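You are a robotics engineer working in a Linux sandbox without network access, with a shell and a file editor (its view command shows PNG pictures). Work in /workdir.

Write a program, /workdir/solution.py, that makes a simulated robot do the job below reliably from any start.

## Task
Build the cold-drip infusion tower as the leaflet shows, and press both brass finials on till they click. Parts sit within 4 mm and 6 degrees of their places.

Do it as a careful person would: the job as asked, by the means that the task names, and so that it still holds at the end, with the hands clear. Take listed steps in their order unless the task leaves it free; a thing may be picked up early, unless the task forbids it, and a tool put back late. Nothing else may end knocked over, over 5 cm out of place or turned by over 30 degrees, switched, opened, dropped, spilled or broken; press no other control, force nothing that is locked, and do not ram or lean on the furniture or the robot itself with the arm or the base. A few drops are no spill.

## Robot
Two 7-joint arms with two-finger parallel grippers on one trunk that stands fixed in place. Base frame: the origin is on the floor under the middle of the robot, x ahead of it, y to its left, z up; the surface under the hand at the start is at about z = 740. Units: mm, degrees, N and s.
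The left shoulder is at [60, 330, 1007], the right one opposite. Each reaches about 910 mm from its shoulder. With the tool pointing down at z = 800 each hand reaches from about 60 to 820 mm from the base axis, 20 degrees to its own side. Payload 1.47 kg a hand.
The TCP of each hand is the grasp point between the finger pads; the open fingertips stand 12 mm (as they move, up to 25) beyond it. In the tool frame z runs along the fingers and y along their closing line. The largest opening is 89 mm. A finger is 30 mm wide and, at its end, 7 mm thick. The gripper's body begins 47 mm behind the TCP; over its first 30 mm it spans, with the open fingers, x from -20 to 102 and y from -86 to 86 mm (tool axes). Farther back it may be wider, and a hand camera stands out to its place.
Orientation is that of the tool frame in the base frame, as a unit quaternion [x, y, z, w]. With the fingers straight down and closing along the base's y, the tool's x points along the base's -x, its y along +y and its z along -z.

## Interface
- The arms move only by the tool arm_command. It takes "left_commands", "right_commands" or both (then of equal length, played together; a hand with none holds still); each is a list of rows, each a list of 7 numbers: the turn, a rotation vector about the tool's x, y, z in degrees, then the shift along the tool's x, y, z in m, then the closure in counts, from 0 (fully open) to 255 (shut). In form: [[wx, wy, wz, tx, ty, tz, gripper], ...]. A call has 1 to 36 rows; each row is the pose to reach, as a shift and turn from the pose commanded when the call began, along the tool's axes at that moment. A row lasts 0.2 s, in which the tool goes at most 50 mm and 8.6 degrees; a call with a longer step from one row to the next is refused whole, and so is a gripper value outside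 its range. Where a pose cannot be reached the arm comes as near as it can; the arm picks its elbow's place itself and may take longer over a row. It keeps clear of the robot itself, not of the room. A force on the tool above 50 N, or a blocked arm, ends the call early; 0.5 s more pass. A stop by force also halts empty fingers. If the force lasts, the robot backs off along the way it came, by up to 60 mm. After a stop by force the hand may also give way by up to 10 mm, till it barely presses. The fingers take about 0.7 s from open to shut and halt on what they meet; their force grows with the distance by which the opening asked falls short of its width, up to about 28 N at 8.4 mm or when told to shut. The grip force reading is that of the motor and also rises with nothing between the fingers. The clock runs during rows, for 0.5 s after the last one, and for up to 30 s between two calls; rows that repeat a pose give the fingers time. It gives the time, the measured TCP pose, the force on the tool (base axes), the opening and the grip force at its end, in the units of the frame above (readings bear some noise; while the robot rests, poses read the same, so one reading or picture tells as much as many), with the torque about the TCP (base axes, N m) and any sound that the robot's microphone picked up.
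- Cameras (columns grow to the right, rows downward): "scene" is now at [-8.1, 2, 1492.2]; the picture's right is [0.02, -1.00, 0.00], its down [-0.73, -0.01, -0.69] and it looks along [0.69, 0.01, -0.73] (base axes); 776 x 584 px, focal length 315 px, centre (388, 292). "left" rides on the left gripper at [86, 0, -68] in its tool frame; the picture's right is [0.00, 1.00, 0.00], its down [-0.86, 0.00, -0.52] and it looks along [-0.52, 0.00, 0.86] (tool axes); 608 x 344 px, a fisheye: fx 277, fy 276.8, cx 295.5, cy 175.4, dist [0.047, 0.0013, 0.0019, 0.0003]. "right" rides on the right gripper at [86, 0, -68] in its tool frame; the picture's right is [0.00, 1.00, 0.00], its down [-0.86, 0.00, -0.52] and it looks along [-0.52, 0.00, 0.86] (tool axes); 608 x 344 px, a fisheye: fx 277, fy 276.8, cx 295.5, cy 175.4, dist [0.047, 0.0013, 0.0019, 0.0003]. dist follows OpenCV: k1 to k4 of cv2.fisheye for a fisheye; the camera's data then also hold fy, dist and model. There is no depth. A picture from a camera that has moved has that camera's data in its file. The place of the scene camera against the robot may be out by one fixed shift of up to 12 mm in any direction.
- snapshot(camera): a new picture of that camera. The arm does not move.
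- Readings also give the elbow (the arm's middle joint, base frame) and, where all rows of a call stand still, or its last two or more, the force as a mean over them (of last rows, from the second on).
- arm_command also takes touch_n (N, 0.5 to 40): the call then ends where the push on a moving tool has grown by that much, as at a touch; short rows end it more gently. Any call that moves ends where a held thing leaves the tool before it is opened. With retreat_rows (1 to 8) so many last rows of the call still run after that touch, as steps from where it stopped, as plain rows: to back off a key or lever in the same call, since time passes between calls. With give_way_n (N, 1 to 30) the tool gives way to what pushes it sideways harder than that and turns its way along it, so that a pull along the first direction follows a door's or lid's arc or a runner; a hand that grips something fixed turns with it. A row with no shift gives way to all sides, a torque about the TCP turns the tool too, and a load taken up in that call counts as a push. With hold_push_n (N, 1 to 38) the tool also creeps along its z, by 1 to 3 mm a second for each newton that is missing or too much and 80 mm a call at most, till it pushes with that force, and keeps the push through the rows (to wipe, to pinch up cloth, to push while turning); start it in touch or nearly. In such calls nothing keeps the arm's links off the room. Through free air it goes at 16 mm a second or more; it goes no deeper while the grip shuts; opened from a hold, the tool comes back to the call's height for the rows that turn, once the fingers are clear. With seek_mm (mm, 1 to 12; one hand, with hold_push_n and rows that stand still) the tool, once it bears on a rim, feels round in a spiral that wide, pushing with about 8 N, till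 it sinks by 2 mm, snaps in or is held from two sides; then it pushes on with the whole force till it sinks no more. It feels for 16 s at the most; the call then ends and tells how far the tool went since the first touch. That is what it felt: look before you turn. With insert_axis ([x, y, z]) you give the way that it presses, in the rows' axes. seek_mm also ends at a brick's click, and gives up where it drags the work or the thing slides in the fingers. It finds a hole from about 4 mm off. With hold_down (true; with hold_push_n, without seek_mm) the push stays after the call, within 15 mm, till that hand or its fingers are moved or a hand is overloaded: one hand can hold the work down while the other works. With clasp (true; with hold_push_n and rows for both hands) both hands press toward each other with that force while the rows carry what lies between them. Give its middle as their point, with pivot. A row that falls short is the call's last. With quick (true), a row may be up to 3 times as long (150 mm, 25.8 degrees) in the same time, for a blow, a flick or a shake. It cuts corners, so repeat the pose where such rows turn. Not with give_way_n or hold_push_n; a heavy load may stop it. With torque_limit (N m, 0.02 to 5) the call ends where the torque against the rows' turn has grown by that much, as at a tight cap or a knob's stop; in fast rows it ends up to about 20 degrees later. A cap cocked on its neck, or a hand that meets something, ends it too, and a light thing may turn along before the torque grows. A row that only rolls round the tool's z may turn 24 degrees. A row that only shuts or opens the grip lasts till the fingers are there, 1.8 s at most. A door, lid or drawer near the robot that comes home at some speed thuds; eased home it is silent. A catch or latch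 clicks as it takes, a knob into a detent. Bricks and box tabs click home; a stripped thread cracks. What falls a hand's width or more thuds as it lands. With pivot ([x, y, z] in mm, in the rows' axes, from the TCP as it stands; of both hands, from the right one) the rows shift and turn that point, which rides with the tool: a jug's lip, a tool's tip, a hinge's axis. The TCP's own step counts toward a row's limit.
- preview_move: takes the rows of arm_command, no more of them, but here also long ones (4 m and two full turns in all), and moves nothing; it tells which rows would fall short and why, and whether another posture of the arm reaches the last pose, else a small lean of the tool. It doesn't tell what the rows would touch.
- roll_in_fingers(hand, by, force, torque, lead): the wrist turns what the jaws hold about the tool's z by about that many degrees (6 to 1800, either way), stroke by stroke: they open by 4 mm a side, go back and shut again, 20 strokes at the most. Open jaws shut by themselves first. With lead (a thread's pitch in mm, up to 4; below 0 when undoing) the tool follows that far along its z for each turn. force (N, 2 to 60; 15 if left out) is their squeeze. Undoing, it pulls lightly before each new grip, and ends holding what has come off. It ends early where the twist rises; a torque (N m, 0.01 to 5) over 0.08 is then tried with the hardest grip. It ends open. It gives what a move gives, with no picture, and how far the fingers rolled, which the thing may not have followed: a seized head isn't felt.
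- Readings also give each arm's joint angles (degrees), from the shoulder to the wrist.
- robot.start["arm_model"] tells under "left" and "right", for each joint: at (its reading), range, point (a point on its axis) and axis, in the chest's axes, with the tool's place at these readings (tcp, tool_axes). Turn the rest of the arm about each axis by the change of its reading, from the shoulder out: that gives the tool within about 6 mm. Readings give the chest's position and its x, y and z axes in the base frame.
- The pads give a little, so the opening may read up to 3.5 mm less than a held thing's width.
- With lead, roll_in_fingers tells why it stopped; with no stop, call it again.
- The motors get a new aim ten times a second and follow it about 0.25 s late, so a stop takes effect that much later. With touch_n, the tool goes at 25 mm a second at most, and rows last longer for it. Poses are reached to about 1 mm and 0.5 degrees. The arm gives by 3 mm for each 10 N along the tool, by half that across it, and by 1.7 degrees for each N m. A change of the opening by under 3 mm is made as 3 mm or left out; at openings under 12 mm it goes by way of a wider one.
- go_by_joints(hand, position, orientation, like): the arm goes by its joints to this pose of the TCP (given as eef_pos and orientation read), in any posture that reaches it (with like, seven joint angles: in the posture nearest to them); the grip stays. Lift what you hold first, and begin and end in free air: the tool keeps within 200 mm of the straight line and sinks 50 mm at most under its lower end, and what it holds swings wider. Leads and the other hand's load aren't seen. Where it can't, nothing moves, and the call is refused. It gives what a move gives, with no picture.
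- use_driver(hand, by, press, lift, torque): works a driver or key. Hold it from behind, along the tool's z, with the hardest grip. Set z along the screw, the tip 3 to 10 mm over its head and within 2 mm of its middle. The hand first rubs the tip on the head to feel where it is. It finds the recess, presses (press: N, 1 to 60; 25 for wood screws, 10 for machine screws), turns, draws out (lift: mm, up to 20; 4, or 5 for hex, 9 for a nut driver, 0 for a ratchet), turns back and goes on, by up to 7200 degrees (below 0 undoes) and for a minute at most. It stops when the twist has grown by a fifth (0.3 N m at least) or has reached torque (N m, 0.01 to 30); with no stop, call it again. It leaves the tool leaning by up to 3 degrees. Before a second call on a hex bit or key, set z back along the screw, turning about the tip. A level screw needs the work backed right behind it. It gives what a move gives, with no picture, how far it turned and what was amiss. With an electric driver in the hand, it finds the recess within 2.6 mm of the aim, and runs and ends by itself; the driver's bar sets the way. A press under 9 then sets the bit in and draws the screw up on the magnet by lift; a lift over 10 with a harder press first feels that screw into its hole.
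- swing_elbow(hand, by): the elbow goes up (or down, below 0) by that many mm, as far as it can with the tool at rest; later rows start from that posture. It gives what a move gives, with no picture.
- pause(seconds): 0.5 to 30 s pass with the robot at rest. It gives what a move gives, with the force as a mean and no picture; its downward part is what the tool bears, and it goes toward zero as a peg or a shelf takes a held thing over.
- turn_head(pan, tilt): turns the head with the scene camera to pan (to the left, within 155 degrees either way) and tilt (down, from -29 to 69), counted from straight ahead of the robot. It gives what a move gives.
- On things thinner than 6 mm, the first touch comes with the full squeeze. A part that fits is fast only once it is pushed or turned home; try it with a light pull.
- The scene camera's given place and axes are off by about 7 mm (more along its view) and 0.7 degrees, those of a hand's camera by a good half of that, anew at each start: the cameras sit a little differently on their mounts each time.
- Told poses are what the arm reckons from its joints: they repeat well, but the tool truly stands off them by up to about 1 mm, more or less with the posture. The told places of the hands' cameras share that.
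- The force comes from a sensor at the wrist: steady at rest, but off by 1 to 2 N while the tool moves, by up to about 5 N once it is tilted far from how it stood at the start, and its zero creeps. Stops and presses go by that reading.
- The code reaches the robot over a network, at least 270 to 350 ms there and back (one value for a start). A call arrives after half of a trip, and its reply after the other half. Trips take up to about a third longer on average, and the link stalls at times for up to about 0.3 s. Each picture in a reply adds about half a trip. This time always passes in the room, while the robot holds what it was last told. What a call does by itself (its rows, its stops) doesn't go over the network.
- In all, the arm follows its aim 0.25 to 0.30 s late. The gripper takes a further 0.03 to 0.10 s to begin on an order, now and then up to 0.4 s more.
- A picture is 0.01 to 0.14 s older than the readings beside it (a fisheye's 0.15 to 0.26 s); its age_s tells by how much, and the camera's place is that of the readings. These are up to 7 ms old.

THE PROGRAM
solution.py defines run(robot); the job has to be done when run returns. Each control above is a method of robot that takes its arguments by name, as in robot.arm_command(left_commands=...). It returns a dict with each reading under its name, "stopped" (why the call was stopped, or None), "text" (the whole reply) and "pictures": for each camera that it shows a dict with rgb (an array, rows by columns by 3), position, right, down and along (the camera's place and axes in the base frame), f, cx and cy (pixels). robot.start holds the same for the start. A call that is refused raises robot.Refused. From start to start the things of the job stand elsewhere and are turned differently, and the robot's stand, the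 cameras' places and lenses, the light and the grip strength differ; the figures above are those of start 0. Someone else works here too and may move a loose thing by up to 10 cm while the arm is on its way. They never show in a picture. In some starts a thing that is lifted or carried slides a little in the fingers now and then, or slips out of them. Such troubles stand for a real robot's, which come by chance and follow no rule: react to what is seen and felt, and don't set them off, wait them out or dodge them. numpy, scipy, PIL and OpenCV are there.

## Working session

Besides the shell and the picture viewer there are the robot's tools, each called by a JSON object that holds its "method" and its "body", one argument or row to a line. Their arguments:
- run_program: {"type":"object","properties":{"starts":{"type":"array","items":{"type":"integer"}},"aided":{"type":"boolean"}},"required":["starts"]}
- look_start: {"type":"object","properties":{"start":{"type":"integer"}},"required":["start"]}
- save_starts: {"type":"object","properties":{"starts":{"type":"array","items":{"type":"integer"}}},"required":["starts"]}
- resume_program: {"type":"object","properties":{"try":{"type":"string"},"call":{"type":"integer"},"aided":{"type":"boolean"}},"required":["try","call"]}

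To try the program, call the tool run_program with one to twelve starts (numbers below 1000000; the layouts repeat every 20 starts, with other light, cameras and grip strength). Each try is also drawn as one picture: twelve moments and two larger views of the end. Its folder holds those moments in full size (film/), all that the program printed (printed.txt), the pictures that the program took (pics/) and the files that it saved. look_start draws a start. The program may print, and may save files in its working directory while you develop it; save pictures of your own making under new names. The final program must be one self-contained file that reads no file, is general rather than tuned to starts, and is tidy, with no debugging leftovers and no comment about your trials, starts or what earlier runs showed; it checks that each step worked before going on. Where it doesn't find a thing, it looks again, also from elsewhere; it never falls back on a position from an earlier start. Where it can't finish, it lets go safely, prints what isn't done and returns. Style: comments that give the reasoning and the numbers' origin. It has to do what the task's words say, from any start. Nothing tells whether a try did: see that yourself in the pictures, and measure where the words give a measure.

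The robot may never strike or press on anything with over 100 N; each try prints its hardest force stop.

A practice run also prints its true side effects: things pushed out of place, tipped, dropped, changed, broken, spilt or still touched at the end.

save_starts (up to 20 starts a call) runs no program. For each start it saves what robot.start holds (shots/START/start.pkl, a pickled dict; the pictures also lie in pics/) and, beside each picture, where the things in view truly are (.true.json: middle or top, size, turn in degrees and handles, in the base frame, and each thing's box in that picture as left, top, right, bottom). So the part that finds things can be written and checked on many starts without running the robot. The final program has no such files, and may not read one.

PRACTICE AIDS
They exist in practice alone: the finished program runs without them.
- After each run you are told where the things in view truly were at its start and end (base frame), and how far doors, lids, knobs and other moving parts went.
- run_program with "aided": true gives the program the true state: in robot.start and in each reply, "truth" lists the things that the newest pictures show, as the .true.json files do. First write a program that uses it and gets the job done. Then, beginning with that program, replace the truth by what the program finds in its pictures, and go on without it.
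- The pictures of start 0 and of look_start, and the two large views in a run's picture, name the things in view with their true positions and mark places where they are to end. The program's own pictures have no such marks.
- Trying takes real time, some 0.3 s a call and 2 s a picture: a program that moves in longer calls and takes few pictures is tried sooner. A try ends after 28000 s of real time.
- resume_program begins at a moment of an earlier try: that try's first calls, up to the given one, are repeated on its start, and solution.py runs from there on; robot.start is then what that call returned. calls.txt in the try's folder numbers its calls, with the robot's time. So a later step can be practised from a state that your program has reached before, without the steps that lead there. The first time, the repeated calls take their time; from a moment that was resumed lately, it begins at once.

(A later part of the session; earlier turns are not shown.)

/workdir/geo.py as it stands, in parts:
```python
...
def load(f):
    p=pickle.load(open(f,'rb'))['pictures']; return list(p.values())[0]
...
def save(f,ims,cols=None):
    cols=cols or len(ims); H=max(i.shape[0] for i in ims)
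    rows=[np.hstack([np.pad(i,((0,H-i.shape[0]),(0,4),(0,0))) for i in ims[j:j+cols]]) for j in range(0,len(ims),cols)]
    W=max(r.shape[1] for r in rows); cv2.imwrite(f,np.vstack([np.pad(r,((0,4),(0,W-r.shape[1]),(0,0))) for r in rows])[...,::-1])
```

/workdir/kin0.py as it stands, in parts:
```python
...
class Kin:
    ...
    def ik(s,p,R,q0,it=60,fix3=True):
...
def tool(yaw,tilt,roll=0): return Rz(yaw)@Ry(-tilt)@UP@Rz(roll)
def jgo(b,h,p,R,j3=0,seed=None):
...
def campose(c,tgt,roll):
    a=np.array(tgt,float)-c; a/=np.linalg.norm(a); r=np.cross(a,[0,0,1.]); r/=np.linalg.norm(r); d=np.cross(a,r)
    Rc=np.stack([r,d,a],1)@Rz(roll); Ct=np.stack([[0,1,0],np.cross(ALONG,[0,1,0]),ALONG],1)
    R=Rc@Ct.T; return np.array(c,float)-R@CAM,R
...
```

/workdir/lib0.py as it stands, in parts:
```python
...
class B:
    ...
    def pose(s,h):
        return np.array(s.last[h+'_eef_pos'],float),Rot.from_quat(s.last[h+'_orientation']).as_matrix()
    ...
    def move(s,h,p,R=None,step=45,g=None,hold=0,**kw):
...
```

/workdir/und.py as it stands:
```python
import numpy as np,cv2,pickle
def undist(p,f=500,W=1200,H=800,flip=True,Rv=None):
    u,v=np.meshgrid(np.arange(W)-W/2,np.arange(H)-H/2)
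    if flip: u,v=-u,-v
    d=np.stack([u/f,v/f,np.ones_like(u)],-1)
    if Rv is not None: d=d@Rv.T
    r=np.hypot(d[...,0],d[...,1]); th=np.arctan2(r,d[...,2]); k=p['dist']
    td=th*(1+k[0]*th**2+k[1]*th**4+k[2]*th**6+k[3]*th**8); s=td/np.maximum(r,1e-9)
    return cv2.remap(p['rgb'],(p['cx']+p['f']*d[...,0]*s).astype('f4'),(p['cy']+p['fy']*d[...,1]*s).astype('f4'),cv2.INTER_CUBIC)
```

{"method": "run_program", "body": {
  "starts": [10]
}}

```text
start 10: the program crashed; ended at 9 s after 3 calls; force stops 0; side effects: none; picture: runs/006_start10/film.png
truly, at the start (base frame, mm): tower base middle [439.0, 17.0, 753.0], turned -85.0 degrees; long post middle [551.0, 360.0, 832.0], turned -85.0 degrees; short post middle [561.0, 261.0, 801.0], turned -85.0 degrees; ring shelf middle [267.0, 330.0, 746.0], turned 115.0 degrees; long post middle [556.0, 311.0, 832.0], turned -85.0 degrees; short post middle [565.0, 211.0, 801.0], turned -85.0 degrees; ring shelf middle [434.0, 430.0, 746.0], turned -111.0 degrees; infusion chamber middle [518.0, -140.0, 808.0], turned -90.0 degrees; steel filter middle [543.0, -347.0, 783.0], turned -101.0 degrees; drip reservoir middle [668.0, -264.0, 785.0], turned 16.0 degrees; wooden lid middle [337.0, -214.0, 753.0], turned -93.0 degrees; catch flask middle [299.0, 65.0, 773.0], turned 85.0 degrees; brass finial middle [473.0, 200.0, 751.0], turned -22.0 degrees; brass finial middle [552.0, -2.0, 751.0], turned -87.0 degrees; glassware holder middle [518.0, -185.0, 757.0], turned -90.0 degrees; post holder middle [558.0, 286.0, 753.0], turned -85.0 degrees
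truly, at the end (base frame, mm): tower base middle [439.0, 17.0, 753.0], turned -85.0 degrees; long post middle [551.0, 360.0, 832.0], turned -85.0 degrees; short post middle [561.0, 261.0, 801.0], turned -85.0 degrees; ring shelf middle [267.0, 330.0, 746.0], turned 115.0 degrees; long post middle [556.0, 311.0, 832.0], turned -85.0 degrees; short post middle [565.0, 211.0, 801.0], turned -85.0 degrees; ring shelf middle [434.0, 430.0, 746.0], turned -111.0 degrees; infusion chamber middle [518.0, -140.0, 808.0], turned -90.0 degrees; steel filter middle [543.0, -347.0, 783.0], turned -101.0 degrees; drip reservoir middle [668.0, -264.0, 785.0], turned 16.0 degrees; wooden lid middle [337.0, -214.0, 753.0], turned -93.0 degrees; catch flask middle [299.0, 65.0, 773.0], turned 85.0 degrees; brass finial middle [473.0, 200.0, 751.0], turned -22.0 degrees; brass finial middle [552.0, -2.0, 751.0], turned -87.0 degrees; post holder middle [558.0, 286.0, 753.0], turned -85.0 degrees; peach concentrate bottle middle [398.0, -450.0, 784.0], turned -87.0 degrees
jgo right [ 450 -300 1080] like [  4. -17.   0. 116.   0.  81.   4.] 0.0 got [4.8, -17.2, -0.3, 116.1, -0.3, 80.9, 4.7] [24.1, -333.1, 1301.9] [-0.6 -0.6 -0.3] None 4.0
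jgo left [ 500  220 1080] like [ 14.  -5.   0. 104.   0.  81.  14.] 0.0 got [8.8, -4.8, 4.9, 103.7, 0.5, 81.2, 13.5] [86.0, 321.1, 1303.0] [ 0.3 -0.5  0.3] None 7.9
Traceback (most recent call last):
  File "solution.py", line 91, in run
    p,R=campose(np.array([640,-200,960]),[439,17,880],0); jgo(b,'right',p,R)
                                                          ~~~^^^^^^^^^^^^^^^
  File "solution.py", line 70, in jgo
    b.last=b.r.go_by_joints(hand=h,position=[float(x) for x in p],orientation=list(Rot.from_matrix(R).as_quat()),like=list(like))
           ~~~~~~~~~~~~~~~~^^^^^^^^^^^^^^^^^^^^^^^^^^^^^^^^^^^^^^^^^^^^^^^^^^^^^^^^^^^^^^^^^^^^^^^^^^^^^^^^^^^^^^^^^^^^^^^^^^^^^^
Refused: it found no way there; nothing moved
```

```bash
cd /workdir; sed -i 's/campose(np.array(\[640,-200,960\]),\[439,17,880\],0)/campose(np.array([330,-250,1010]),[439,17,880],90)/' ex4.py; cat lib0.py kin0.py ex4.py > solution.py
```

```text
(no output)
```

{"method": "run_program", "body": {
  "starts": [10],
  "aided": true
}}

```text
start 10: the program crashed; ended at 9 s after 3 calls; force stops 0; side effects: none; picture: runs/007_start10/film.png
truly, at the start (base frame, mm): tower base middle [439.0, 17.0, 753.0], turned -85.0 degrees; long post middle [551.0, 360.0, 832.0], turned -85.0 degrees; short post middle [561.0, 261.0, 801.0], turned -85.0 degrees; ring shelf middle [267.0, 330.0, 746.0], turned 115.0 degrees; long post middle [556.0, 311.0, 832.0], turned -85.0 degrees; short post middle [565.0, 211.0, 801.0], turned -85.0 degrees; ring shelf middle [434.0, 430.0, 746.0], turned -111.0 degrees; infusion chamber middle [518.0, -140.0, 808.0], turned -90.0 degrees; steel filter middle [543.0, -347.0, 783.0], turned -101.0 degrees; drip reservoir middle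 [668.0, -264.0, 785.0], turned 16.0 degrees; wooden lid middle [337.0, -214.0, 753.0], turned -93.0 degrees; catch flask middle [299.0, 65.0, 773.0], turned 85.0 degrees; brass finial middle [473.0, 200.0, 751.0], turned -22.0 degrees; brass finial middle [552.0, -2.0, 751.0], turned -87.0 degrees; glassware holder middle [518.0, -185.0, 757.0], turned -90.0 degrees; post holder middle [558.0, 286.0, 753.0], turned -85.0 degrees
truly, at the end (base frame, mm): tower base middle [439.0, 17.0, 753.0], turned -85.0 degrees; long post middle [551.0, 360.0, 832.0], turned -85.0 degrees; short post middle [561.0, 261.0, 801.0], turned -85.0 degrees; ring shelf middle [267.0, 330.0, 746.0], turned 115.0 degrees; long post middle [556.0, 311.0, 832.0], turned -85.0 degrees; short post middle [565.0, 211.0, 801.0], turned -85.0 degrees; ring shelf middle [434.0, 430.0, 746.0], turned -111.0 degrees; infusion chamber middle [518.0, -140.0, 808.0], turned -90.0 degrees; steel filter middle [543.0, -347.0, 783.0], turned -101.0 degrees; drip reservoir middle [668.0, -264.0, 785.0], turned 16.0 degrees; wooden lid middle [337.0, -214.0, 753.0], turned -93.0 degrees; catch flask middle [299.0, 65.0, 773.0], turned 85.0 degrees; brass finial middle [473.0, 200.0, 751.0], turned -22.0 degrees; brass finial middle [552.0, -2.0, 751.0], turned -87.0 degrees; post holder middle [558.0, 286.0, 753.0], turned -85.0 degrees; peach concentrate bottle middle [398.0, -450.0, 784.0], turned -87.0 degrees
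jgo right [ 450 -300 1080] like [  4. -17.   0. 116.   0.  81.   4.] 0.0 got [4.8, -17.2, -0.3, 116.1, -0.3, 80.9, 4.7] [24.1, -333.1, 1301.9] [-0.6 -0.6 -0.3] None 4.0
jgo left [ 500  220 1080] like [ 14.  -5.   0. 104.   0.  81.  14.] 0.0 got [8.8, -4.8, 4.9, 103.7, 0.5, 81.2, 13.5] [86.0, 321.1, 1303.0] [ 0.3 -0.5  0.3] None 7.9
Traceback (most recent call last):
  File "solution.py", line 91, in run
    p,R=campose(np.array([330,-250,1010]),[439,17,880],90); jgo(b,'right',p,R)
                                                            ~~~^^^^^^^^^^^^^^^
  File "solution.py", line 70, in jgo
    b.last=b.r.go_by_joints(hand=h,position=[float(x) for x in p],orientation=list(Rot.from_matrix(R).as_quat()),like=list(like))
           ~~~~~~~~~~~~~~~~^^^^^^^^^^^^^^^^^^^^^^^^^^^^^^^^^^^^^^^^^^^^^^^^^^^^^^^^^^^^^^^^^^^^^^^^^^^^^^^^^^^^^^^^^^^^^^^^^^^^^^
Refused: it found no way there; nothing moved
```

```bash
cd /workdir; python3 - <<'E'
exec(open('/workdir/lib0.py').read()); exec(open('/workdir/kin0.py').read())
np.set_printoptions(suppress=True,precision=1)
d=pickle.load(open(f'/workdir/shots/10/start.pkl','rb')); k=Kin(d,'right')
for c in ([330,-250,1010],[439,-250,1010],[500,-230,1050],[560,-200,1050]):
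  for roll in (0,90,-90,180):
    p,R=campose(np.array(c),[439,17,880],roll)
    for j5 in (0,-1.5,1.5):
        q,e=k.ik(p,R[None],np.array([0,0,0,1.7,j5,1.2,0]),it=100)
        if e[0]<1: print(c,roll,p,R[:,2],np.degrees(q[0]))
E
```

```text
[330, -250, 1010] 0 [ 359.4 -178.   932.8] [0.4 0.9 0.1] [ -22.3    1.9    0.   166.9   91.3   96.8 -168.7]
[330, -250, 1010] 0 [ 359.4 -178.   932.8] [0.4 0.9 0.1] [ -22.3    1.9    0.   166.9   91.3   96.8 -168.7]
[330, -250, 1010] 0 [ 359.4 -178.   932.8] [0.4 0.9 0.1] [ -22.3    1.9    0.   166.9   91.3   96.8 -168.7]
[330, -250, 1010] -90 [ 401.  -177.9  967.8] [-0.2  0.9 -0.4] [ -11.9   28.7    0.   118.5 -120.2  -84.5  -46.8]
[330, -250, 1010] -90 [ 401.  -177.9  967.8] [-0.2  0.9 -0.4] [-10.9  -1.2   0.  137.1  60.1  89.6 143.2]
[330, -250, 1010] 180 [ 371.3 -148.7 1002.8] [ 0.2  0.5 -0.8] [ 17.8 -40.5   0.  155.1  36.1  47.5 109.4]
[330, -250, 1010] 180 [ 371.3 -148.7 1002.8] [ 0.2  0.5 -0.8] [ 17.8 -40.5   0.  155.1  36.1  47.5 109.4]
[330, -250, 1010] 180 [ 371.3 -148.7 1002.8] [ 0.2  0.5 -0.8] [ 17.8 -40.5   0.  155.1  36.1  47.5 109.4]
[439, -250, 1010] 0 [ 439.  -174.5  930.5] [0.  1.  0.1] [ -15.5   21.2    0.   135.4   77.8  100.9 -157. ]
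[439, -250, 1010] 0 [ 439.  -174.5  930.5] [0.  1.  0.1] [ -15.5   21.2    0.   135.4   77.8  100.9 -157. ]
[439, -250, 1010] 0 [ 439.  -174.5  930.5] [0.  1.  0.1] [ -15.5   21.2    0.   135.4   77.8  100.9 -157. ]
[439, -250, 1010] 90 [ 400.6 -157.7  965. ] [ 0.5  0.8 -0.4] [  9.8 -35.8   0.  168.2 103.1  43.4 -53.2]
[439, -250, 1010] 90 [ 400.6 -157.7  965. ] [ 0.5  0.8 -0.4] [  9.8 -35.8   0.  168.2 103.1  43.4 -53.2]
[439, -250, 1010] 90 [ 400.6 -157.7  965. ] [ 0.5  0.8 -0.4] [  9.8 -35.8   0.  168.2 103.1  43.4 -53.2]
[439, -250, 1010] -90 [ 477.4 -157.7  965. ] [-0.5  0.8 -0.4] [ -3.3  24.8   0.  101.6  49.4 103.2 145.4]
[439, -250, 1010] -90 [ 477.4 -157.7  965. ] [-0.5  0.8 -0.4] [ -3.3  24.8   0.  101.6  49.4 103.2 145.4]
[439, -250, 1010] 180 [ 439.  -140.9  999.6] [ 0.   0.5 -0.8] [ 11.6 -15.8   0.  133.7  37.6  60.7  83.2]
[439, -250, 1010] 180 [ 439.  -140.9  999.6] [ 0.   0.5 -0.8] [ 11.6 -15.8   0.  133.7  37.6  60.7  83.2]
[439, -250, 1010] 180 [ 439.  -140.9  999.6] [ 0.   0.5 -0.8] [ 11.6 -15.8   0.  133.7  37.6  60.7  83.2]
[500, -230, 1050] 0 [ 484.6 -167.8  961. ] [-0.2  1.  -0. ] [ -11.    25.     0.   115.9   68.6  103.3 -144. ]
[500, -230, 1050] 0 [ 484.6 -167.8  961. ] [-0.2  1.  -0. ] [ -11.    25.     0.   115.9   68.6  103.3 -144. ]
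[500, -230, 1050] 0 [ 484.6 -167.8  961. ] [-0.2  1.  -0. ] [ -11.    25.     0.   115.9   68.6  103.3 -144. ]
[500, -230, 1050] 90 [ 442.2 -156.3  993. ] [ 0.3  0.8 -0.5] [  3.2 -23.8   0.  152.5  80.3  53.7 -48.1]
[500, -230, 1050] 90 [ 442.2 -156.3  993. ] [ 0.3  0.8 -0.5] [  3.2 -23.8   0.  152.5  80.3  53.7 -48.1]
[500, -230, 1050] 90 [ 442.2 -156.3  993. ] [ 0.3  0.8 -0.5] [  3.2 -23.8   0.  152.5  80.3  53.7 -48.1]
[500, -230, 1050] -90 [ 516.8 -137.9  993. ] [-0.7  0.6 -0.5] [  2.7  37.9   0.   72.8  41.7 115.8 154.1]
[500, -230, 1050] -90 [ 516.8 -137.9  993. ] [-0.7  0.6 -0.5] [  2.7  37.9   0.   72.8  41.7 115.8 154.1]
[500, -230, 1050] -90 [ 516.8 -137.9  993. ] [-0.7  0.6 -0.5] [  2.7  37.9   0.   72.8  41.7 115.8 154.1]
[500, -230, 1050] 180 [ 474.4 -126.4 1024.9] [-0.1  0.4 -0.9] [ 14.5  -4.7   0.  115.7  26.7  70.8  81.3]
[500, -230, 1050] 180 [ 474.4 -126.4 1024.9] [-0.1  0.4 -0.9] [ 14.5  -4.7   0.  115.7  26.7  70.8  81.3]
[500, -230, 1050] 180 [ 474.4 -126.4 1024.9] [-0.1  0.4 -0.9] [ 14.5  -4.7   0.  115.7  26.7  70.8  81.3]
[560, -200, 1050] 0 [ 529.3 -144.9  960.3] [-0.5  0.9 -0.1] [  -5.6   41.5    0.    88.8   63.4  113.4 -136.9]
[560, -200, 1050] 0 [ 529.3 -144.9  960.3] [-0.5  0.9 -0.1] [  -5.6   41.5    0.    88.8   63.4  113.4 -136.9]
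[560, -200, 1050] 0 [ 529.3 -144.9  960.3] [-0.5  0.9 -0.1] [  -5.6   41.5    0.    88.8   63.4  113.4 -136.9]
[560, -200, 1050] 90 [ 485.2 -144.7  992. ] [ 0.1  0.9 -0.5] [ -0.3  -5.7   0.  134.8  70.4  67.3 -52.9]
[560, -200, 1050] 90 [ 485.2 -144.7  992. ] [ 0.1  0.9 -0.5] [ -0.3  -5.7   0.  134.8  70.4  67.3 -52.9]
[560, -200, 1050] 90 [ 485.2 -144.7  992. ] [ 0.1  0.9 -0.5] [ -0.3  -5.7   0.  134.8  70.4  67.3 -52.9]
[560, -200, 1050] 180 [ 508.2 -107.  1023.7] [-0.2  0.4 -0.9] [ 15.7   7.6   0.  100.4  24.2  79.1  70.4]
[560, -200, 1050] 180 [ 508.2 -107.  1023.7] [-0.2  0.4 -0.9] [ 15.7   7.6   0.  100.4  24.2  79.1  70.4]
[560, -200, 1050] 180 [ 508.2 -107.  1023.7] [-0.2  0.4 -0.9] [ 15.7   7.6   0.  100.4  24.2  79.1  70.4]
```

```bash
cd /workdir; sed -i 's/campose(np.array(\[330,-250,1010\]),\[439,17,880\],90)/campose(np.array([400,-330,1000]),[439,17,870],180)/' ex4.py; cat lib0.py kin0.py ex4.py > solution.py
```

```text
(no output)
```

{"method": "run_program", "body": {
  "starts": [10],
  "aided": true
}}

```text
start 10: the program ran to its end; ended at 198 s after 84 calls; force stops 0; side effects: none; picture: runs/008_start10/film.png
truly, at the start (base frame, mm): tower base middle [439.0, 17.0, 753.0], turned -85.0 degrees; long post middle [551.0, 360.0, 832.0], turned -85.0 degrees; short post middle [561.0, 261.0, 801.0], turned -85.0 degrees; ring shelf middle [267.0, 330.0, 746.0], turned 115.0 degrees; long post middle [556.0, 311.0, 832.0], turned -85.0 degrees; short post middle [565.0, 211.0, 801.0], turned -85.0 degrees; ring shelf middle [434.0, 430.0, 746.0], turned -111.0 degrees; infusion chamber middle [518.0, -140.0, 808.0], turned -90.0 degrees; steel filter middle [543.0, -347.0, 783.0], turned -101.0 degrees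; drip reservoir middle [668.0, -264.0, 785.0], turned 16.0 degrees; wooden lid middle [337.0, -214.0, 753.0], turned -93.0 degrees; catch flask middle [299.0, 65.0, 773.0], turned 85.0 degrees; brass finial middle [473.0, 200.0, 751.0], turned -22.0 degrees; brass finial middle [552.0, -2.0, 751.0], turned -87.0 degrees; glassware holder middle [518.0, -185.0, 757.0], turned -90.0 degrees; post holder middle [558.0, 286.0, 753.0], turned -85.0 degrees
truly, at the end (base frame, mm): tower base middle [439.0, 17.0, 753.0], turned -85.0 degrees; long post middle [445.0, -47.0, 832.0], turned -76.0 degrees; short post middle [445.0, -45.0, 948.0], turned -82.0 degrees; ring shelf middle [439.0, 20.0, 968.0], turned 95.0 degrees; long post middle [434.0, 81.0, 832.0], turned -82.0 degrees; short post middle [551.0, 209.0, 765.0], turned 119.0 degrees; ring shelf middle [439.0, 17.0, 894.0], turned -85.0 degrees; infusion chamber middle [518.0, -140.0, 808.0], turned -90.0 degrees; steel filter middle [543.0, -347.0, 783.0], turned -101.0 degrees; drip reservoir middle [668.0, -264.0, 785.0], turned 16.0 degrees; wooden lid middle [337.0, -214.0, 753.0], turned -93.0 degrees; catch flask middle [299.0, 65.0, 773.0], turned 85.0 degrees; brass finial middle [473.0, 200.0, 751.0], turned -22.0 degrees; brass finial middle [552.0, -2.0, 751.0], turned -87.0 degrees; glassware holder middle [518.0, -185.0, 757.0], turned -90.0 degrees; peach concentrate bottle middle [398.0, -450.0, 784.0], turned -87.0 degrees
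-0.5 -0.5 -0.1] ang 0.4 None [0.3, 0.1, -0.7] 21.4 []
left -> [444.6 -46.8 955. ] err [ 0.4 -0.9 14.2] ang 0.2 stopped in row 11 (left hand): the force on the tool changed by as much as was asked; the commanded pose now lies on the row's line, as far along as the tool got [0.1, 0.0, 0.2] 21.4 []
    short short by 10.200000000000045
   seek [ 1.1 -1.   9.5] , 56.3] 130.5
grip 120 47.2 0.1 [0.1, 0.0, -0.1] None
left -> [ 444.6  -46.8 1080. ] err [-0.5  1.1 -6.1] ang 1.1 None [0.0, 0.0, -0.3] 47.2 []
left -> [ 565  211 1080] err [ 0.5 -0.3  0.5] ang 0.2 None [0.2, -0.7, 0.4] 47.2 []
left -> [565 211 812] err [ 0.9 -0.8  1. ] ang 0.1 None [0.1, -0.5, 0.1] 47.2 []
grip 255 0.0 22.8 [0.0, -0.2, 0.0] None
left -> [565 211 852] err [-0.5 -0.3 -0.2] ang 0.0 None [0.0, -0.1, 0.0] 0.0 []
left -> [ 565  211 1080] err [-0.4  0.1 -0.2] ang 0.1 None [0.3, 0.1, -0.4] 0.0 []
left -> [ 433.4   80.8 1080. ] err [-0.2  0.4  0.4] ang 0.2 None [0.2, 0.4, -0.1] 0.0 []
left -> [433.4  80.8 984. ] err [-0.  -0.5  0.2] ang 0.0 None [0.0, -0.2, 0.0] 0.0 []
left -> [433.4  80.8 984. ] err [-0.1 -0.5  0.3] ang 0.0 None [-0.1, 0.0, 0.1] 0.0 []
left -> [433.4  80.8 955. ] err [ 0.1 -0.1 -0.4] ang 0.1 None [0.1, -0.2, 0.2] 0.0 []
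    short short by -4.399999999999977
grip 120 46.9 0.1 [0.1, -0.2, 0.1] None
left -> [ 433.4   80.8 1080. ] err [ 0.3  0.9 -0.5] ang 0.4 None [0.3, -0.2, -0.2] 46.9 []
left -> [ 267  330 1080] err [1.2 0.  1.7] ang 0.4 None [0.2, 0.0, -0.1] 88.8 []
left -> [ 267  330 1080] err [-0.9  0.4 -0.2] ang 0.4 None [0.2, -0.3, 0.1] 88.8 []
left -> [267 330 790] err [-0.5 -0.7 -0.2] ang 0.3 None [0.0, -0.2, 0.1] 88.8 []
left -> [267 330 760] err [-0.3 -0.1 -0.4] ang 0.1 None [0.1, -0.2, 0.1] 88.8 []
grip 255 75.9 27.4 [0.0, -0.2, 0.2] None
left -> [ 267  330 1080] err [0.3 0.8 0.3] ang 0.0 None [0.1, -0.1, -0.5] 75.9 []
left -> [ 439.   17. 1080.] err [-1.5  0.1  0.3] ang 0.3 None [0.0, -0.2, -0.2] 75.9 []
[-20.5, 4.5, 62.8, 95.9, -4.1, 81.9, 137.8] [119.8, 303.0, 1297.1]
left -> [ 439.   17. 1030.] err [-0.2  0.1  0.4] ang 0.3 None [0.3, 0.0, -0.7] 75.9 []
left -> [ 439.   17. 1030.] err [ 0.9 -0.4 -0.3] ang 0.6 None [0.2, -0.3, -0.3] 75.9 []
left -> [439.  17. 986.] err [0.6 0.2 0.2] ang 0.4 None [0.2, -0.1, 0.8] 75.9 []
    shelf short by -3.7999999999999545
grip 0 88.8 0.0 [0.3, -0.2, -0.3] None
left -> [ 439.   17. 1080.] err [ 0.  -0.1  0.3] ang 0.2 None [0.1, -0.2, -0.2] 88.8 []
left -> [ 400  250 1080] err [-1.2  0.2 -0.4] ang 0.3 None [0.1, -0.2, -0.4] 88.8 []
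```

```bash
cd /workdir; cut -c1-150 runs/008_start10/printed.txt | head -62; python3 -c "
from geo import *
from und import *
D='runs/008_start10/'
N=['long0','long1','shelfa889','shelfb889','short0','short1','shelfb970']
ims=[undist(load(D+n+'.pkl'),520,440,560) for n in N]+[load(D+'shelf889.pkl')['rgb'][:,80:520]]
save('v/a.png',ims,4)
"
```

```text
jgo right [ 450 -300 1080] like [  4. -17.   0. 116.   0.  81.   4.] 0.0 got [4.8, -17.2, -0.3, 116.1, -0.3, 80.9, 4.7] [24.1, -333.1, 1301.9] [-0.6 -
jgo left [ 500  220 1080] like [ 14.  -5.   0. 104.   0.  81.  14.] 0.0 got [10.6, -4.8, 3.3, 103.7, 0.3, 81.2, 13.8] [87.0, 322.1, 1303.0] [ 0.3 -0.4
jgo right [ 412. -221. 1000.] like [ -4. -25.   0. 142.  42.  68.  74.] 0.0 got [-3.6, -24.6, -0.4, 142.1, 42.2, 67.4, 74.1] [-13.8, -325.9, 1294.9] [
left -> [ 551  360 1000] err [-0.3  0.  -0.6] ang 0.2 None [0.0, -0.1, 0.0] 47.2 []
left -> [551 360 872] err [ 0.3 -0.6  1.1] ang 0.5 None [-0.1, 0.5, 2.4] 47.5 []
grip 255 21.1 27.9 [-0.2, 0.0, 2.5] None
left -> [551 360 912] err [ 0.3  0.  -1.5] ang 0.0 None [0.3, -0.2, -0.7] 21.1 []
left -> [ 551  360 1080] err [0.  0.1 0.5] ang 0.0 None [0.2, 0.1, -0.3] 21.1 []
left -> [ 444.6  -46.8 1080. ] err [ 1.3 -0.7 -1.4] ang 0.3 None [0.2, 0.3, -0.3] 21.1 []
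left -> [444.6 -46.8 897. ] err [-1.5  0.6 -1. ] ang 0.1 None [0.0, 0.1, -0.4] 21.1 []
left -> [444.6 -46.8 897. ] err [-0.2 -0.6  0. ] ang 0.1 None [0.2, -0.1, -0.5] 21.1 []
left -> [444.6 -46.8 868. ] err [ 0.4 -0.2  5.6] ang 0.2 stopped in row 15 (left hand): the force on the tool changed by as much as was asked; the com
    long short by 1.6000000000000227
grip 120 46.9 0.0 [0.2, -0.2, 0.0] None
left -> [ 444.6  -46.8 1080. ] err [ 0.3  1.2 -1.1] ang 0.1 None [0.4, -0.3, -0.6] 46.9 []
left -> [ 556  311 1000] err [ 0.7 -0.8  0.1] ang 0.2 None [0.1, -0.1, 0.3] 46.9 []
left -> [556 311 872] err [-0.1 -0.3  0.4] ang 0.4 None [0.2, -0.2, -0.1] 46.9 []
grip 255 21.1 28.2 [0.2, -0.1, 0.0] None
left -> [556 311 912] err [ 0.6 -0.4 -0.4] ang 0.1 None [0.2, -0.1, -0.8] 21.1 []
left -> [ 556  311 1080] err [-0.5 -0.3  0.5] ang 0.0 None [0.2, -0.1, -0.2] 21.1 []
left -> [ 433.4   80.8 1080. ] err [ 1.1 -0.9 -1.4] ang 0.2 None [0.4, 0.2, -0.6] 21.1 []
left -> [433.4  80.8 897. ] err [-0.9  0.6 -0.3] ang 0.3 None [0.0, -0.1, -0.6] 21.1 []
left -> [433.4  80.8 897. ] err [0.7 0.6 0.3] ang 0.4 None [0.1, 0.0, -0.6] 21.1 []
left -> [433.4  80.8 868. ] err [ 0.6 -0.5  4.2] ang 0.4 stopped in row 15 (left hand): the force on the tool changed by as much as was asked; the com
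    long short by 0.20000000000004547
grip 120 46.9 0.1 [0.2, 0.1, 0.0] None
left -> [ 433.4   80.8 1080. ] err [ 1.5  1.5 -0.4] ang 0.4 None [0.4, -0.3, -0.6] 46.9 []
left -> [ 434  430 1080] err [0.4 0.  1.1] ang 0.3 None [0.2, 0.2, -0.1] 88.8 []
left -> [ 434  430 1080] err [ 0.5 -0.6 -0.6] ang 0.2 None [0.3, 0.0, 0.0] 88.8 []
left -> [434 430 790] err [ 0.9 -0.3  1.6] ang 0.2 None [0.4, -0.3, 0.3] 88.8 []
left -> [434 430 760] err [-0.2 -0.5 -1.1] ang 0.1 None [0.2, -0.2, 0.2] 88.8 []
grip 255 75.9 27.8 [0.2, -0.2, 0.1] None
left -> [ 434  430 1080] err [-0.9  0.9 -0.1] ang 0.0 None [0.2, -0.2, -0.3] 75.9 []
left -> [ 439.   17. 1080.] err [ 1.3 -0.4  0.4] ang 0.1 None [0.3, 0.1, -0.1] 75.9 []
[11.3, 3.3, 29.3, 94.9, -1.7, 82.3, 135.8] [116.3, 293.0, 1297.1]
left -> [439.  17. 949.] err [ 0.4 -0.9 -0.4] ang 0.3 None [0.1, 0.0, -0.3] 75.9 []
left -> [439.  17. 949.] err [0.3 0.3 0.6] ang 0.2 None [0.1, -0.1, -0.4] 75.9 []
left -> [439.  17. 905.] err [-0.2 -0.2  2.5] ang 0.2 None [-0.3, 0.4, 3.7] 75.9 []
    shelf short by -1.5
grip 0 88.8 0.0 [0.2, -0.2, -0.1] None
left -> [ 439.   17. 1080.] err [ 0.2  1.2 -0.8] ang 0.3 None [0.0, -0.1, -0.5] 88.8 []
left -> [ 561  261 1080] err [0.7 0.  0.4] ang 0.3 None [-0.3, -0.1, -0.1] 47.2 []
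left -> [561 261 812] err [-1.3 -0.9  0.3] ang 0.1 None [0.1, -0.1, -0.1] 47.2 []
grip 255 21.1 28.1 [0.3, -0.1, -0.1] None
left -> [561 261 852] err [0.2 0.2 0.3] ang 0.2 None [0.1, -0.1, -0.6] 21.4 []
left -> [ 561  261 1080] err [ 0.4 -0.1 -0.1] ang 0.1 None [0.0, -0.2, -0.5] 21.4 []
left -> [ 444.6  -46.8 1080. ] err [ 1.7 -0.4 -1.5] ang 0.1 None [0.7, 0.0, -0.8] 21.4 []
left -> [444.6 -46.8 984. ] err [-0.6  0.8  0.1] ang 0.1 None [0.3, -0.1, -0.6] 21.4 []
left -> [444.6 -46.8 984. ] err [-0.5 -0.5 -0.1] ang 0.4 None [0.3, 0.1, -0.7] 21.4 []
left -> [444.6 -46.8 955. ] err [ 0.4 -0.9 14.2] ang 0.2 stopped in row 11 (left hand): the force on the tool changed by as much as was asked; the com
    short short by 10.200000000000045
   seek [ 1.1 -1.   9.5] , 56.3] 130.5
grip 120 47.2 0.1 [0.1, 0.0, -0.1] None
left -> [ 444.6  -46.8 1080. ] err [-0.5  1.1 -6.1] ang 1.1 None [0.0, 0.0, -0.3] 47.2 []
left -> [ 565  211 1080] err [ 0.5 -0.3  0.5] ang 0.2 None [0.2, -0.7, 0.4] 47.2 []
left -> [565 211 812] err [ 0.9 -0.8  1. ] ang 0.1 None [0.1, -0.5, 0.1] 47.2 []
grip 255 0.0 22.8 [0.0, -0.2, 0.0] None
left -> [565 211 852] err [-0.5 -0.3 -0.2] ang 0.0 None [0.0, -0.1, 0.0] 0.0 []
left -> [ 565  211 1080] err [-0.4  0.1 -0.2] ang 0.1 None [0.3, 0.1, -0.4] 0.0 []
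left -> [ 433.4   80.8 1080. ] err [-0.2  0.4  0.4] ang 0.2 None [0.2, 0.4, -0.1] 0.0 []
left -> [433.4  80.8 984. ] err [-0.  -0.5  0.2] ang 0.0 None [0.0, -0.2, 0.0] 0.0 []
left -> [433.4  80.8 984. ] err [-0.1 -0.5  0.3] ang 0.0 None [-0.1, 0.0, 0.1] 0.0 []
```

View /workdir/v/a.png

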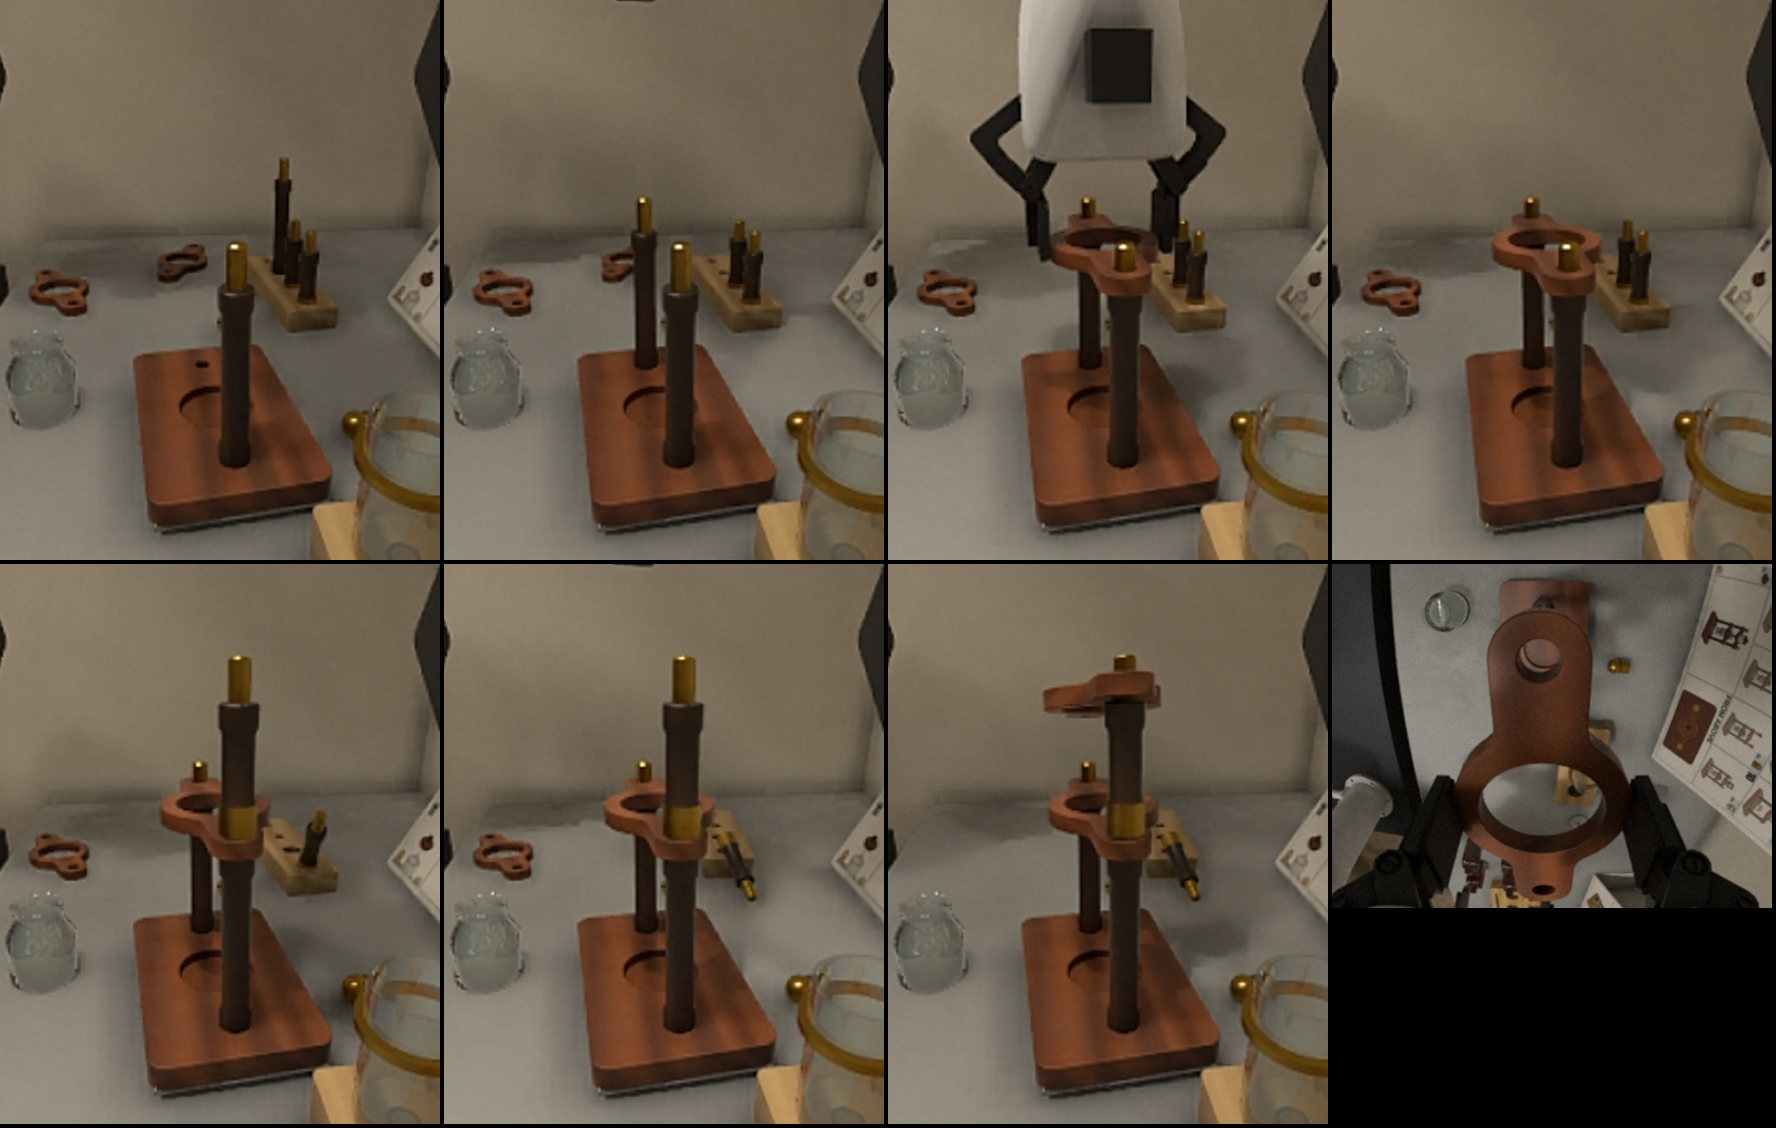

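```bash
cd /workdir
cat > ex5.py <<'E'
def run(robot):
    b=B(robot); log=[]
    jgo(b,'right',[450,-400,1080],tool(0,0))
    jgo(b,'left',[500,220,1080],tool(0,0))
    rng=np.random.default_rng(0); h='left'
    def rec(tag):
        q=b.last[h+'_joint angles']; log.append((tag,b.pose(h),q)); print('   ',tag,np.round(q).astype(int).tolist(),np.round(b.last[h+'_elbow']).tolist())
    import io,contextlib
    def mv(*a,**k):
        with contextlib.redirect_stdout(io.StringIO()): b.move(*a,**k)
    for i in range(3): mv(h,[500,220,1080],hold=8); rec('still')
    for i in range(4): mv(h,[500,220,1080-100*(1-i%2)]); rec('updown')
    for i in range(4): mv(h,[500+150*(1-i%2),220,1000]); rec('x')
    for i in range(4): mv(h,[550,220+130*(1-2*(i%2)),1000]); rec('y')
    for yaw in (40,80,120,80,40,0,-40,-80,-120,-80,-40,0): mv(h,[550,250,1000],tool(yaw,0)); rec(f'yaw{yaw}')
    for t in (20,40,60,40,20,0): mv(h,[600,250,1000],tool(0,t)); rec(f'tilt{t}')
    for yaw in (0,-30,-60,-30,0,30,0): mv(h,[600,250,1000],tool(yaw,35)); rec(f'tilt35 yaw{yaw}')
    for by in (-30,30,60): 
        try: b.last=robot.swing_elbow(hand=h,by=by); rec(f'swing{by}')
        except robot.Refused as e: print(e)
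    # settling
    jgo(b,'left',[550,150,1000],tool(0,0))
    p0,R0=b.pose(h)
    for d in [(0,0,0),(0.3,0,0),(0.3,0,0),(0.3,0,0),(0.3,0,0),(-.3,0,0),(-.3,0,0),(-.3,0,0),(-.3,0,0),(0,.5,0),(0,.5,0),(0,-.5,0),(0,-.5,0),(0,0,1),(0,0,1),(0,0,-2),(0,0,30),(0,0,-30),(30,0,0),(-30,0,0),(0,0,0),(0,0,0)]:
        b.last=robot.arm_command(left_commands=[[0,0,0,*(np.array(d)/1000),0]]*2); p,R=b.pose(h)
        print(d,(R0.T@(p-p0)).round(1),Rot.from_matrix(R0.T@R).as_rotvec(degrees=True).round(2),b.last['clock'])
    r=robot.snapshot(camera='left'); print(r['text'],r.keys()); print({k:v for k,v in r['pictures']['left'].items() if k!='rgb'},b.last['left_eef_pos'],b.last['left_orientation'])
    pickle.dump(log,open('log.pkl','wb'))
E
cat lib0.py kin0.py ex5.py > solution.py
```

```text
(no output)
```

{"method": "run_program", "body": {
  "starts": [11],
  "aided": true
}}

```text
start 11: the program ran to its end; ended at 122 s after 69 calls; force stops 0; side effects: none; picture: runs/009_start11/film.png
truly, at the start (base frame, mm): tower base middle [535.0, 132.0, 753.0], turned -177.0 degrees; long post middle [704.0, 401.0, 832.0], turned -84.0 degrees; short post middle [715.0, 301.0, 801.0], turned -84.0 degrees; ring shelf middle [428.0, 369.0, 746.0], turned -98.0 degrees; long post middle [710.0, 351.0, 832.0], turned -84.0 degrees; short post middle [721.0, 251.0, 801.0], turned -84.0 degrees; ring shelf middle [577.0, 306.0, 746.0], turned -110.0 degrees; infusion chamber middle [664.0, -89.0, 808.0], turned -94.0 degrees; steel filter middle [381.0, 4.0, 783.0], turned -82.0 degrees; drip reservoir middle [676.0, -324.0, 784.0], turned -67.0 degrees; wooden lid middle [396.0, -122.0, 753.0], turned -136.0 degrees; catch flask middle [539.0, -148.0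, 773.0], turned 94.0 degrees; brass finial middle [509.0, -26.0, 751.0], turned 61.0 degrees; brass finial middle [481.0, 240.0, 751.0], turned -165.0 degrees; post holder middle [712.0, 326.0, 753.0], turned -84.0 degrees; glassware holder middle [661.0, -134.0, 757.0], turned -94.0 degrees
truly, at the end (base frame, mm): tower base middle [535.0, 132.0, 753.0], turned -177.0 degrees; long post middle [704.0, 401.0, 832.0], turned -84.0 degrees; short post middle [715.0, 301.0, 801.0], turned -84.0 degrees; ring shelf middle [428.0, 369.0, 746.0], turned -98.0 degrees; long post middle [710.0, 351.0, 832.0], turned -84.0 degrees; short post middle [721.0, 251.0, 801.0], turned -84.0 degrees; ring shelf middle [577.0, 306.0, 746.0], turned -110.0 degrees; infusion chamber middle [664.0, -89.0, 808.0], turned -94.0 degrees; steel filter middle [381.0, 4.0, 783.0], turned -82.0 degrees; drip reservoir middle [676.0, -324.0, 784.0], turned -67.0 degrees; wooden lid middle [396.0, -122.0, 753.0], turned -136.0 degrees; catch flask middle [539.0, -148.0, 773.0], turned 94.0 degrees; brass finial middle [509.0, -26.0, 751.0], turned 61.0 degrees; brass finial middle [481.0, 240.0, 751.0], turned -165.0 degrees; anise extract bottle middle [458.0, -450.0, 784.0], turned -96.0 degrees; peach concentrate bottle middle [548.0, -450.0, 784.0], turned -87.0 degrees
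91.0, 322.0, 1303.0]
    tilt40 [2, -6, 6, 136, -22, 11, 28] [79.0, 324.0, 1304.0]
    tilt20 [6, 0, 4, 118, -5, 42, 13] [112.0, 321.0, 1300.0]
    tilt0 [5, 14, 3, 94, 0, 72, 9] [180.0, 316.0, 1279.0]
    tilt35 yaw0 [5, -6, 4, 132, -15, 19, 22] [83.0, 324.0, 1304.0]
    tilt35 yaw-30 [16, -5, -9, 129, 30, 26, -47] [89.0, 331.0, 1303.0]
    tilt35 yaw-60 [13, 2, -15, 117, 42, 51, -86] [124.0, 329.0, 1298.0]
    tilt35 yaw-30 [15, -5, -9, 129, 29, 26, -47] [89.0, 331.0, 1303.0]
    tilt35 yaw0 [5, -6, 4, 132, -15, 19, 21] [82.0, 325.0, 1304.0]
    tilt35 yaw30 [2, -2, 13, 123, -39, 39, 71] [103.0, 317.0, 1301.0]
    tilt35 yaw0 [4, -6, 5, 132, -14, 19, 21] [83.0, 324.0, 1304.0]
    swing-30 [90, -25, -76, 128, -58, 34, 51] [111.0, 441.0, 1279.0]
    swing30 [45, -7, -36, 132, -25, 21, 29] [87.0, 346.0, 1303.0]
    swing60 [45, -7, -36, 132, -25, 21, 29] [87.0, 347.0, 1303.0]
jgo left [ 550  150 1000] like [ 20.   9.   0. 101.   0.  70.  20.] 0.0 got [20.0, 8.8, 0.1, 100.8, 0.0, 70.3, 20.1] [151.1, 297.2, 1289.0] [-0.3 -0.2  0.2] None 92.6
(0, 0, 0) [ 0.  -0.1 -0. ] [0. 0. 0.] 93.9
(0.3, 0, 0) [ 0.  -0.1 -0. ] [0. 0. 0.] 95.2
(0.3, 0, 0) [ 0.9 -0.4  0.3] [0. 0. 0.] 96.6
(0.3, 0, 0) [ 0.8 -0.4  0.3] [0. 0. 0.] 97.9
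(0.3, 0, 0) [ 0.8 -0.4  0.3] [0. 0. 0.] 99.3
(-0.3, 0, 0) [ 0.8 -0.4  0.3] [0. 0. 0.] 100.6
(-0.3, 0, 0) [ 0.8 -0.4  0.3] [0. 0. 0.] 101.9
(-0.3, 0, 0) [ 0.8 -0.4  0.3] [0. 0. 0.] 103.2
(-0.3, 0, 0) [-0.1 -0.2  0.1] [0. 0. 0.] 104.5
(0, 0.5, 0) [-0.1 -0.3  0.2] [0. 0. 0.] 105.8
(0, 0.5, 0) [-0.   0.8  0.2] [0. 0. 0.] 107.1
(0, -0.5, 0) [-0.   0.7  0.1] [0. 0. 0.] 108.4
(0, -0.5, 0) [-0.  -0.3  0.1] [0. 0. 0.] 109.7
(0, 0, 1) [-0.  -0.1  1.4] [0. 0. 0.] 111.0
(0, 0, 1) [-0.1 -0.2  2.2] [0. 0. 0.] 112.3
(0, 0, -2) [-0.1 -0.2 -0. ] [0. 0. 0.] 113.6
(0, 0, 30) [ 0.  -0.1 30. ] [0. 0. 0.] 114.9
(0, 0, -30) [-0.2 -0.4  0.6] [0. 0. 0.] 116.2
(30, 0, 0) [30.7 -0.4  0.8] [0. 0. 0.] 117.5
(-30, 0, 0) [0.2 0.1 0.1] [0.   0.11 0.  ] 118.8
(0, 0, 0) [ 0.4 -0.   0.4] [0. 0. 0.] 120.2
(0, 0, 0) [ 0.4 -0.   0.3] [0. 0. 0.] 121.5
taken dict_keys(['stopped', 'text', 'taken', 'truth', 'pictures'])
{'position': array([ 636.1,  150.1, 1067.7]), 'right': array([ 6.0e-04, -1.0e+00,  1.9e-03]), 'down': array([-8.570e-01,  5.000e-04,  5.154e-01]), 'along': array([-0.5154, -0.002 , -0.857 ]), 'f': 277.0, 'cx': 295.5, 'cy': 175.4, 'fy': 276.8, 'dist': array([0.047 , 0.0013, 0.0019, 0.0003]), 'model': 'fisheye', 'age_s': 0.254} [550.1, 149.8, 999.9] [1.0, 0.0, 0.001, 0.001]
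```

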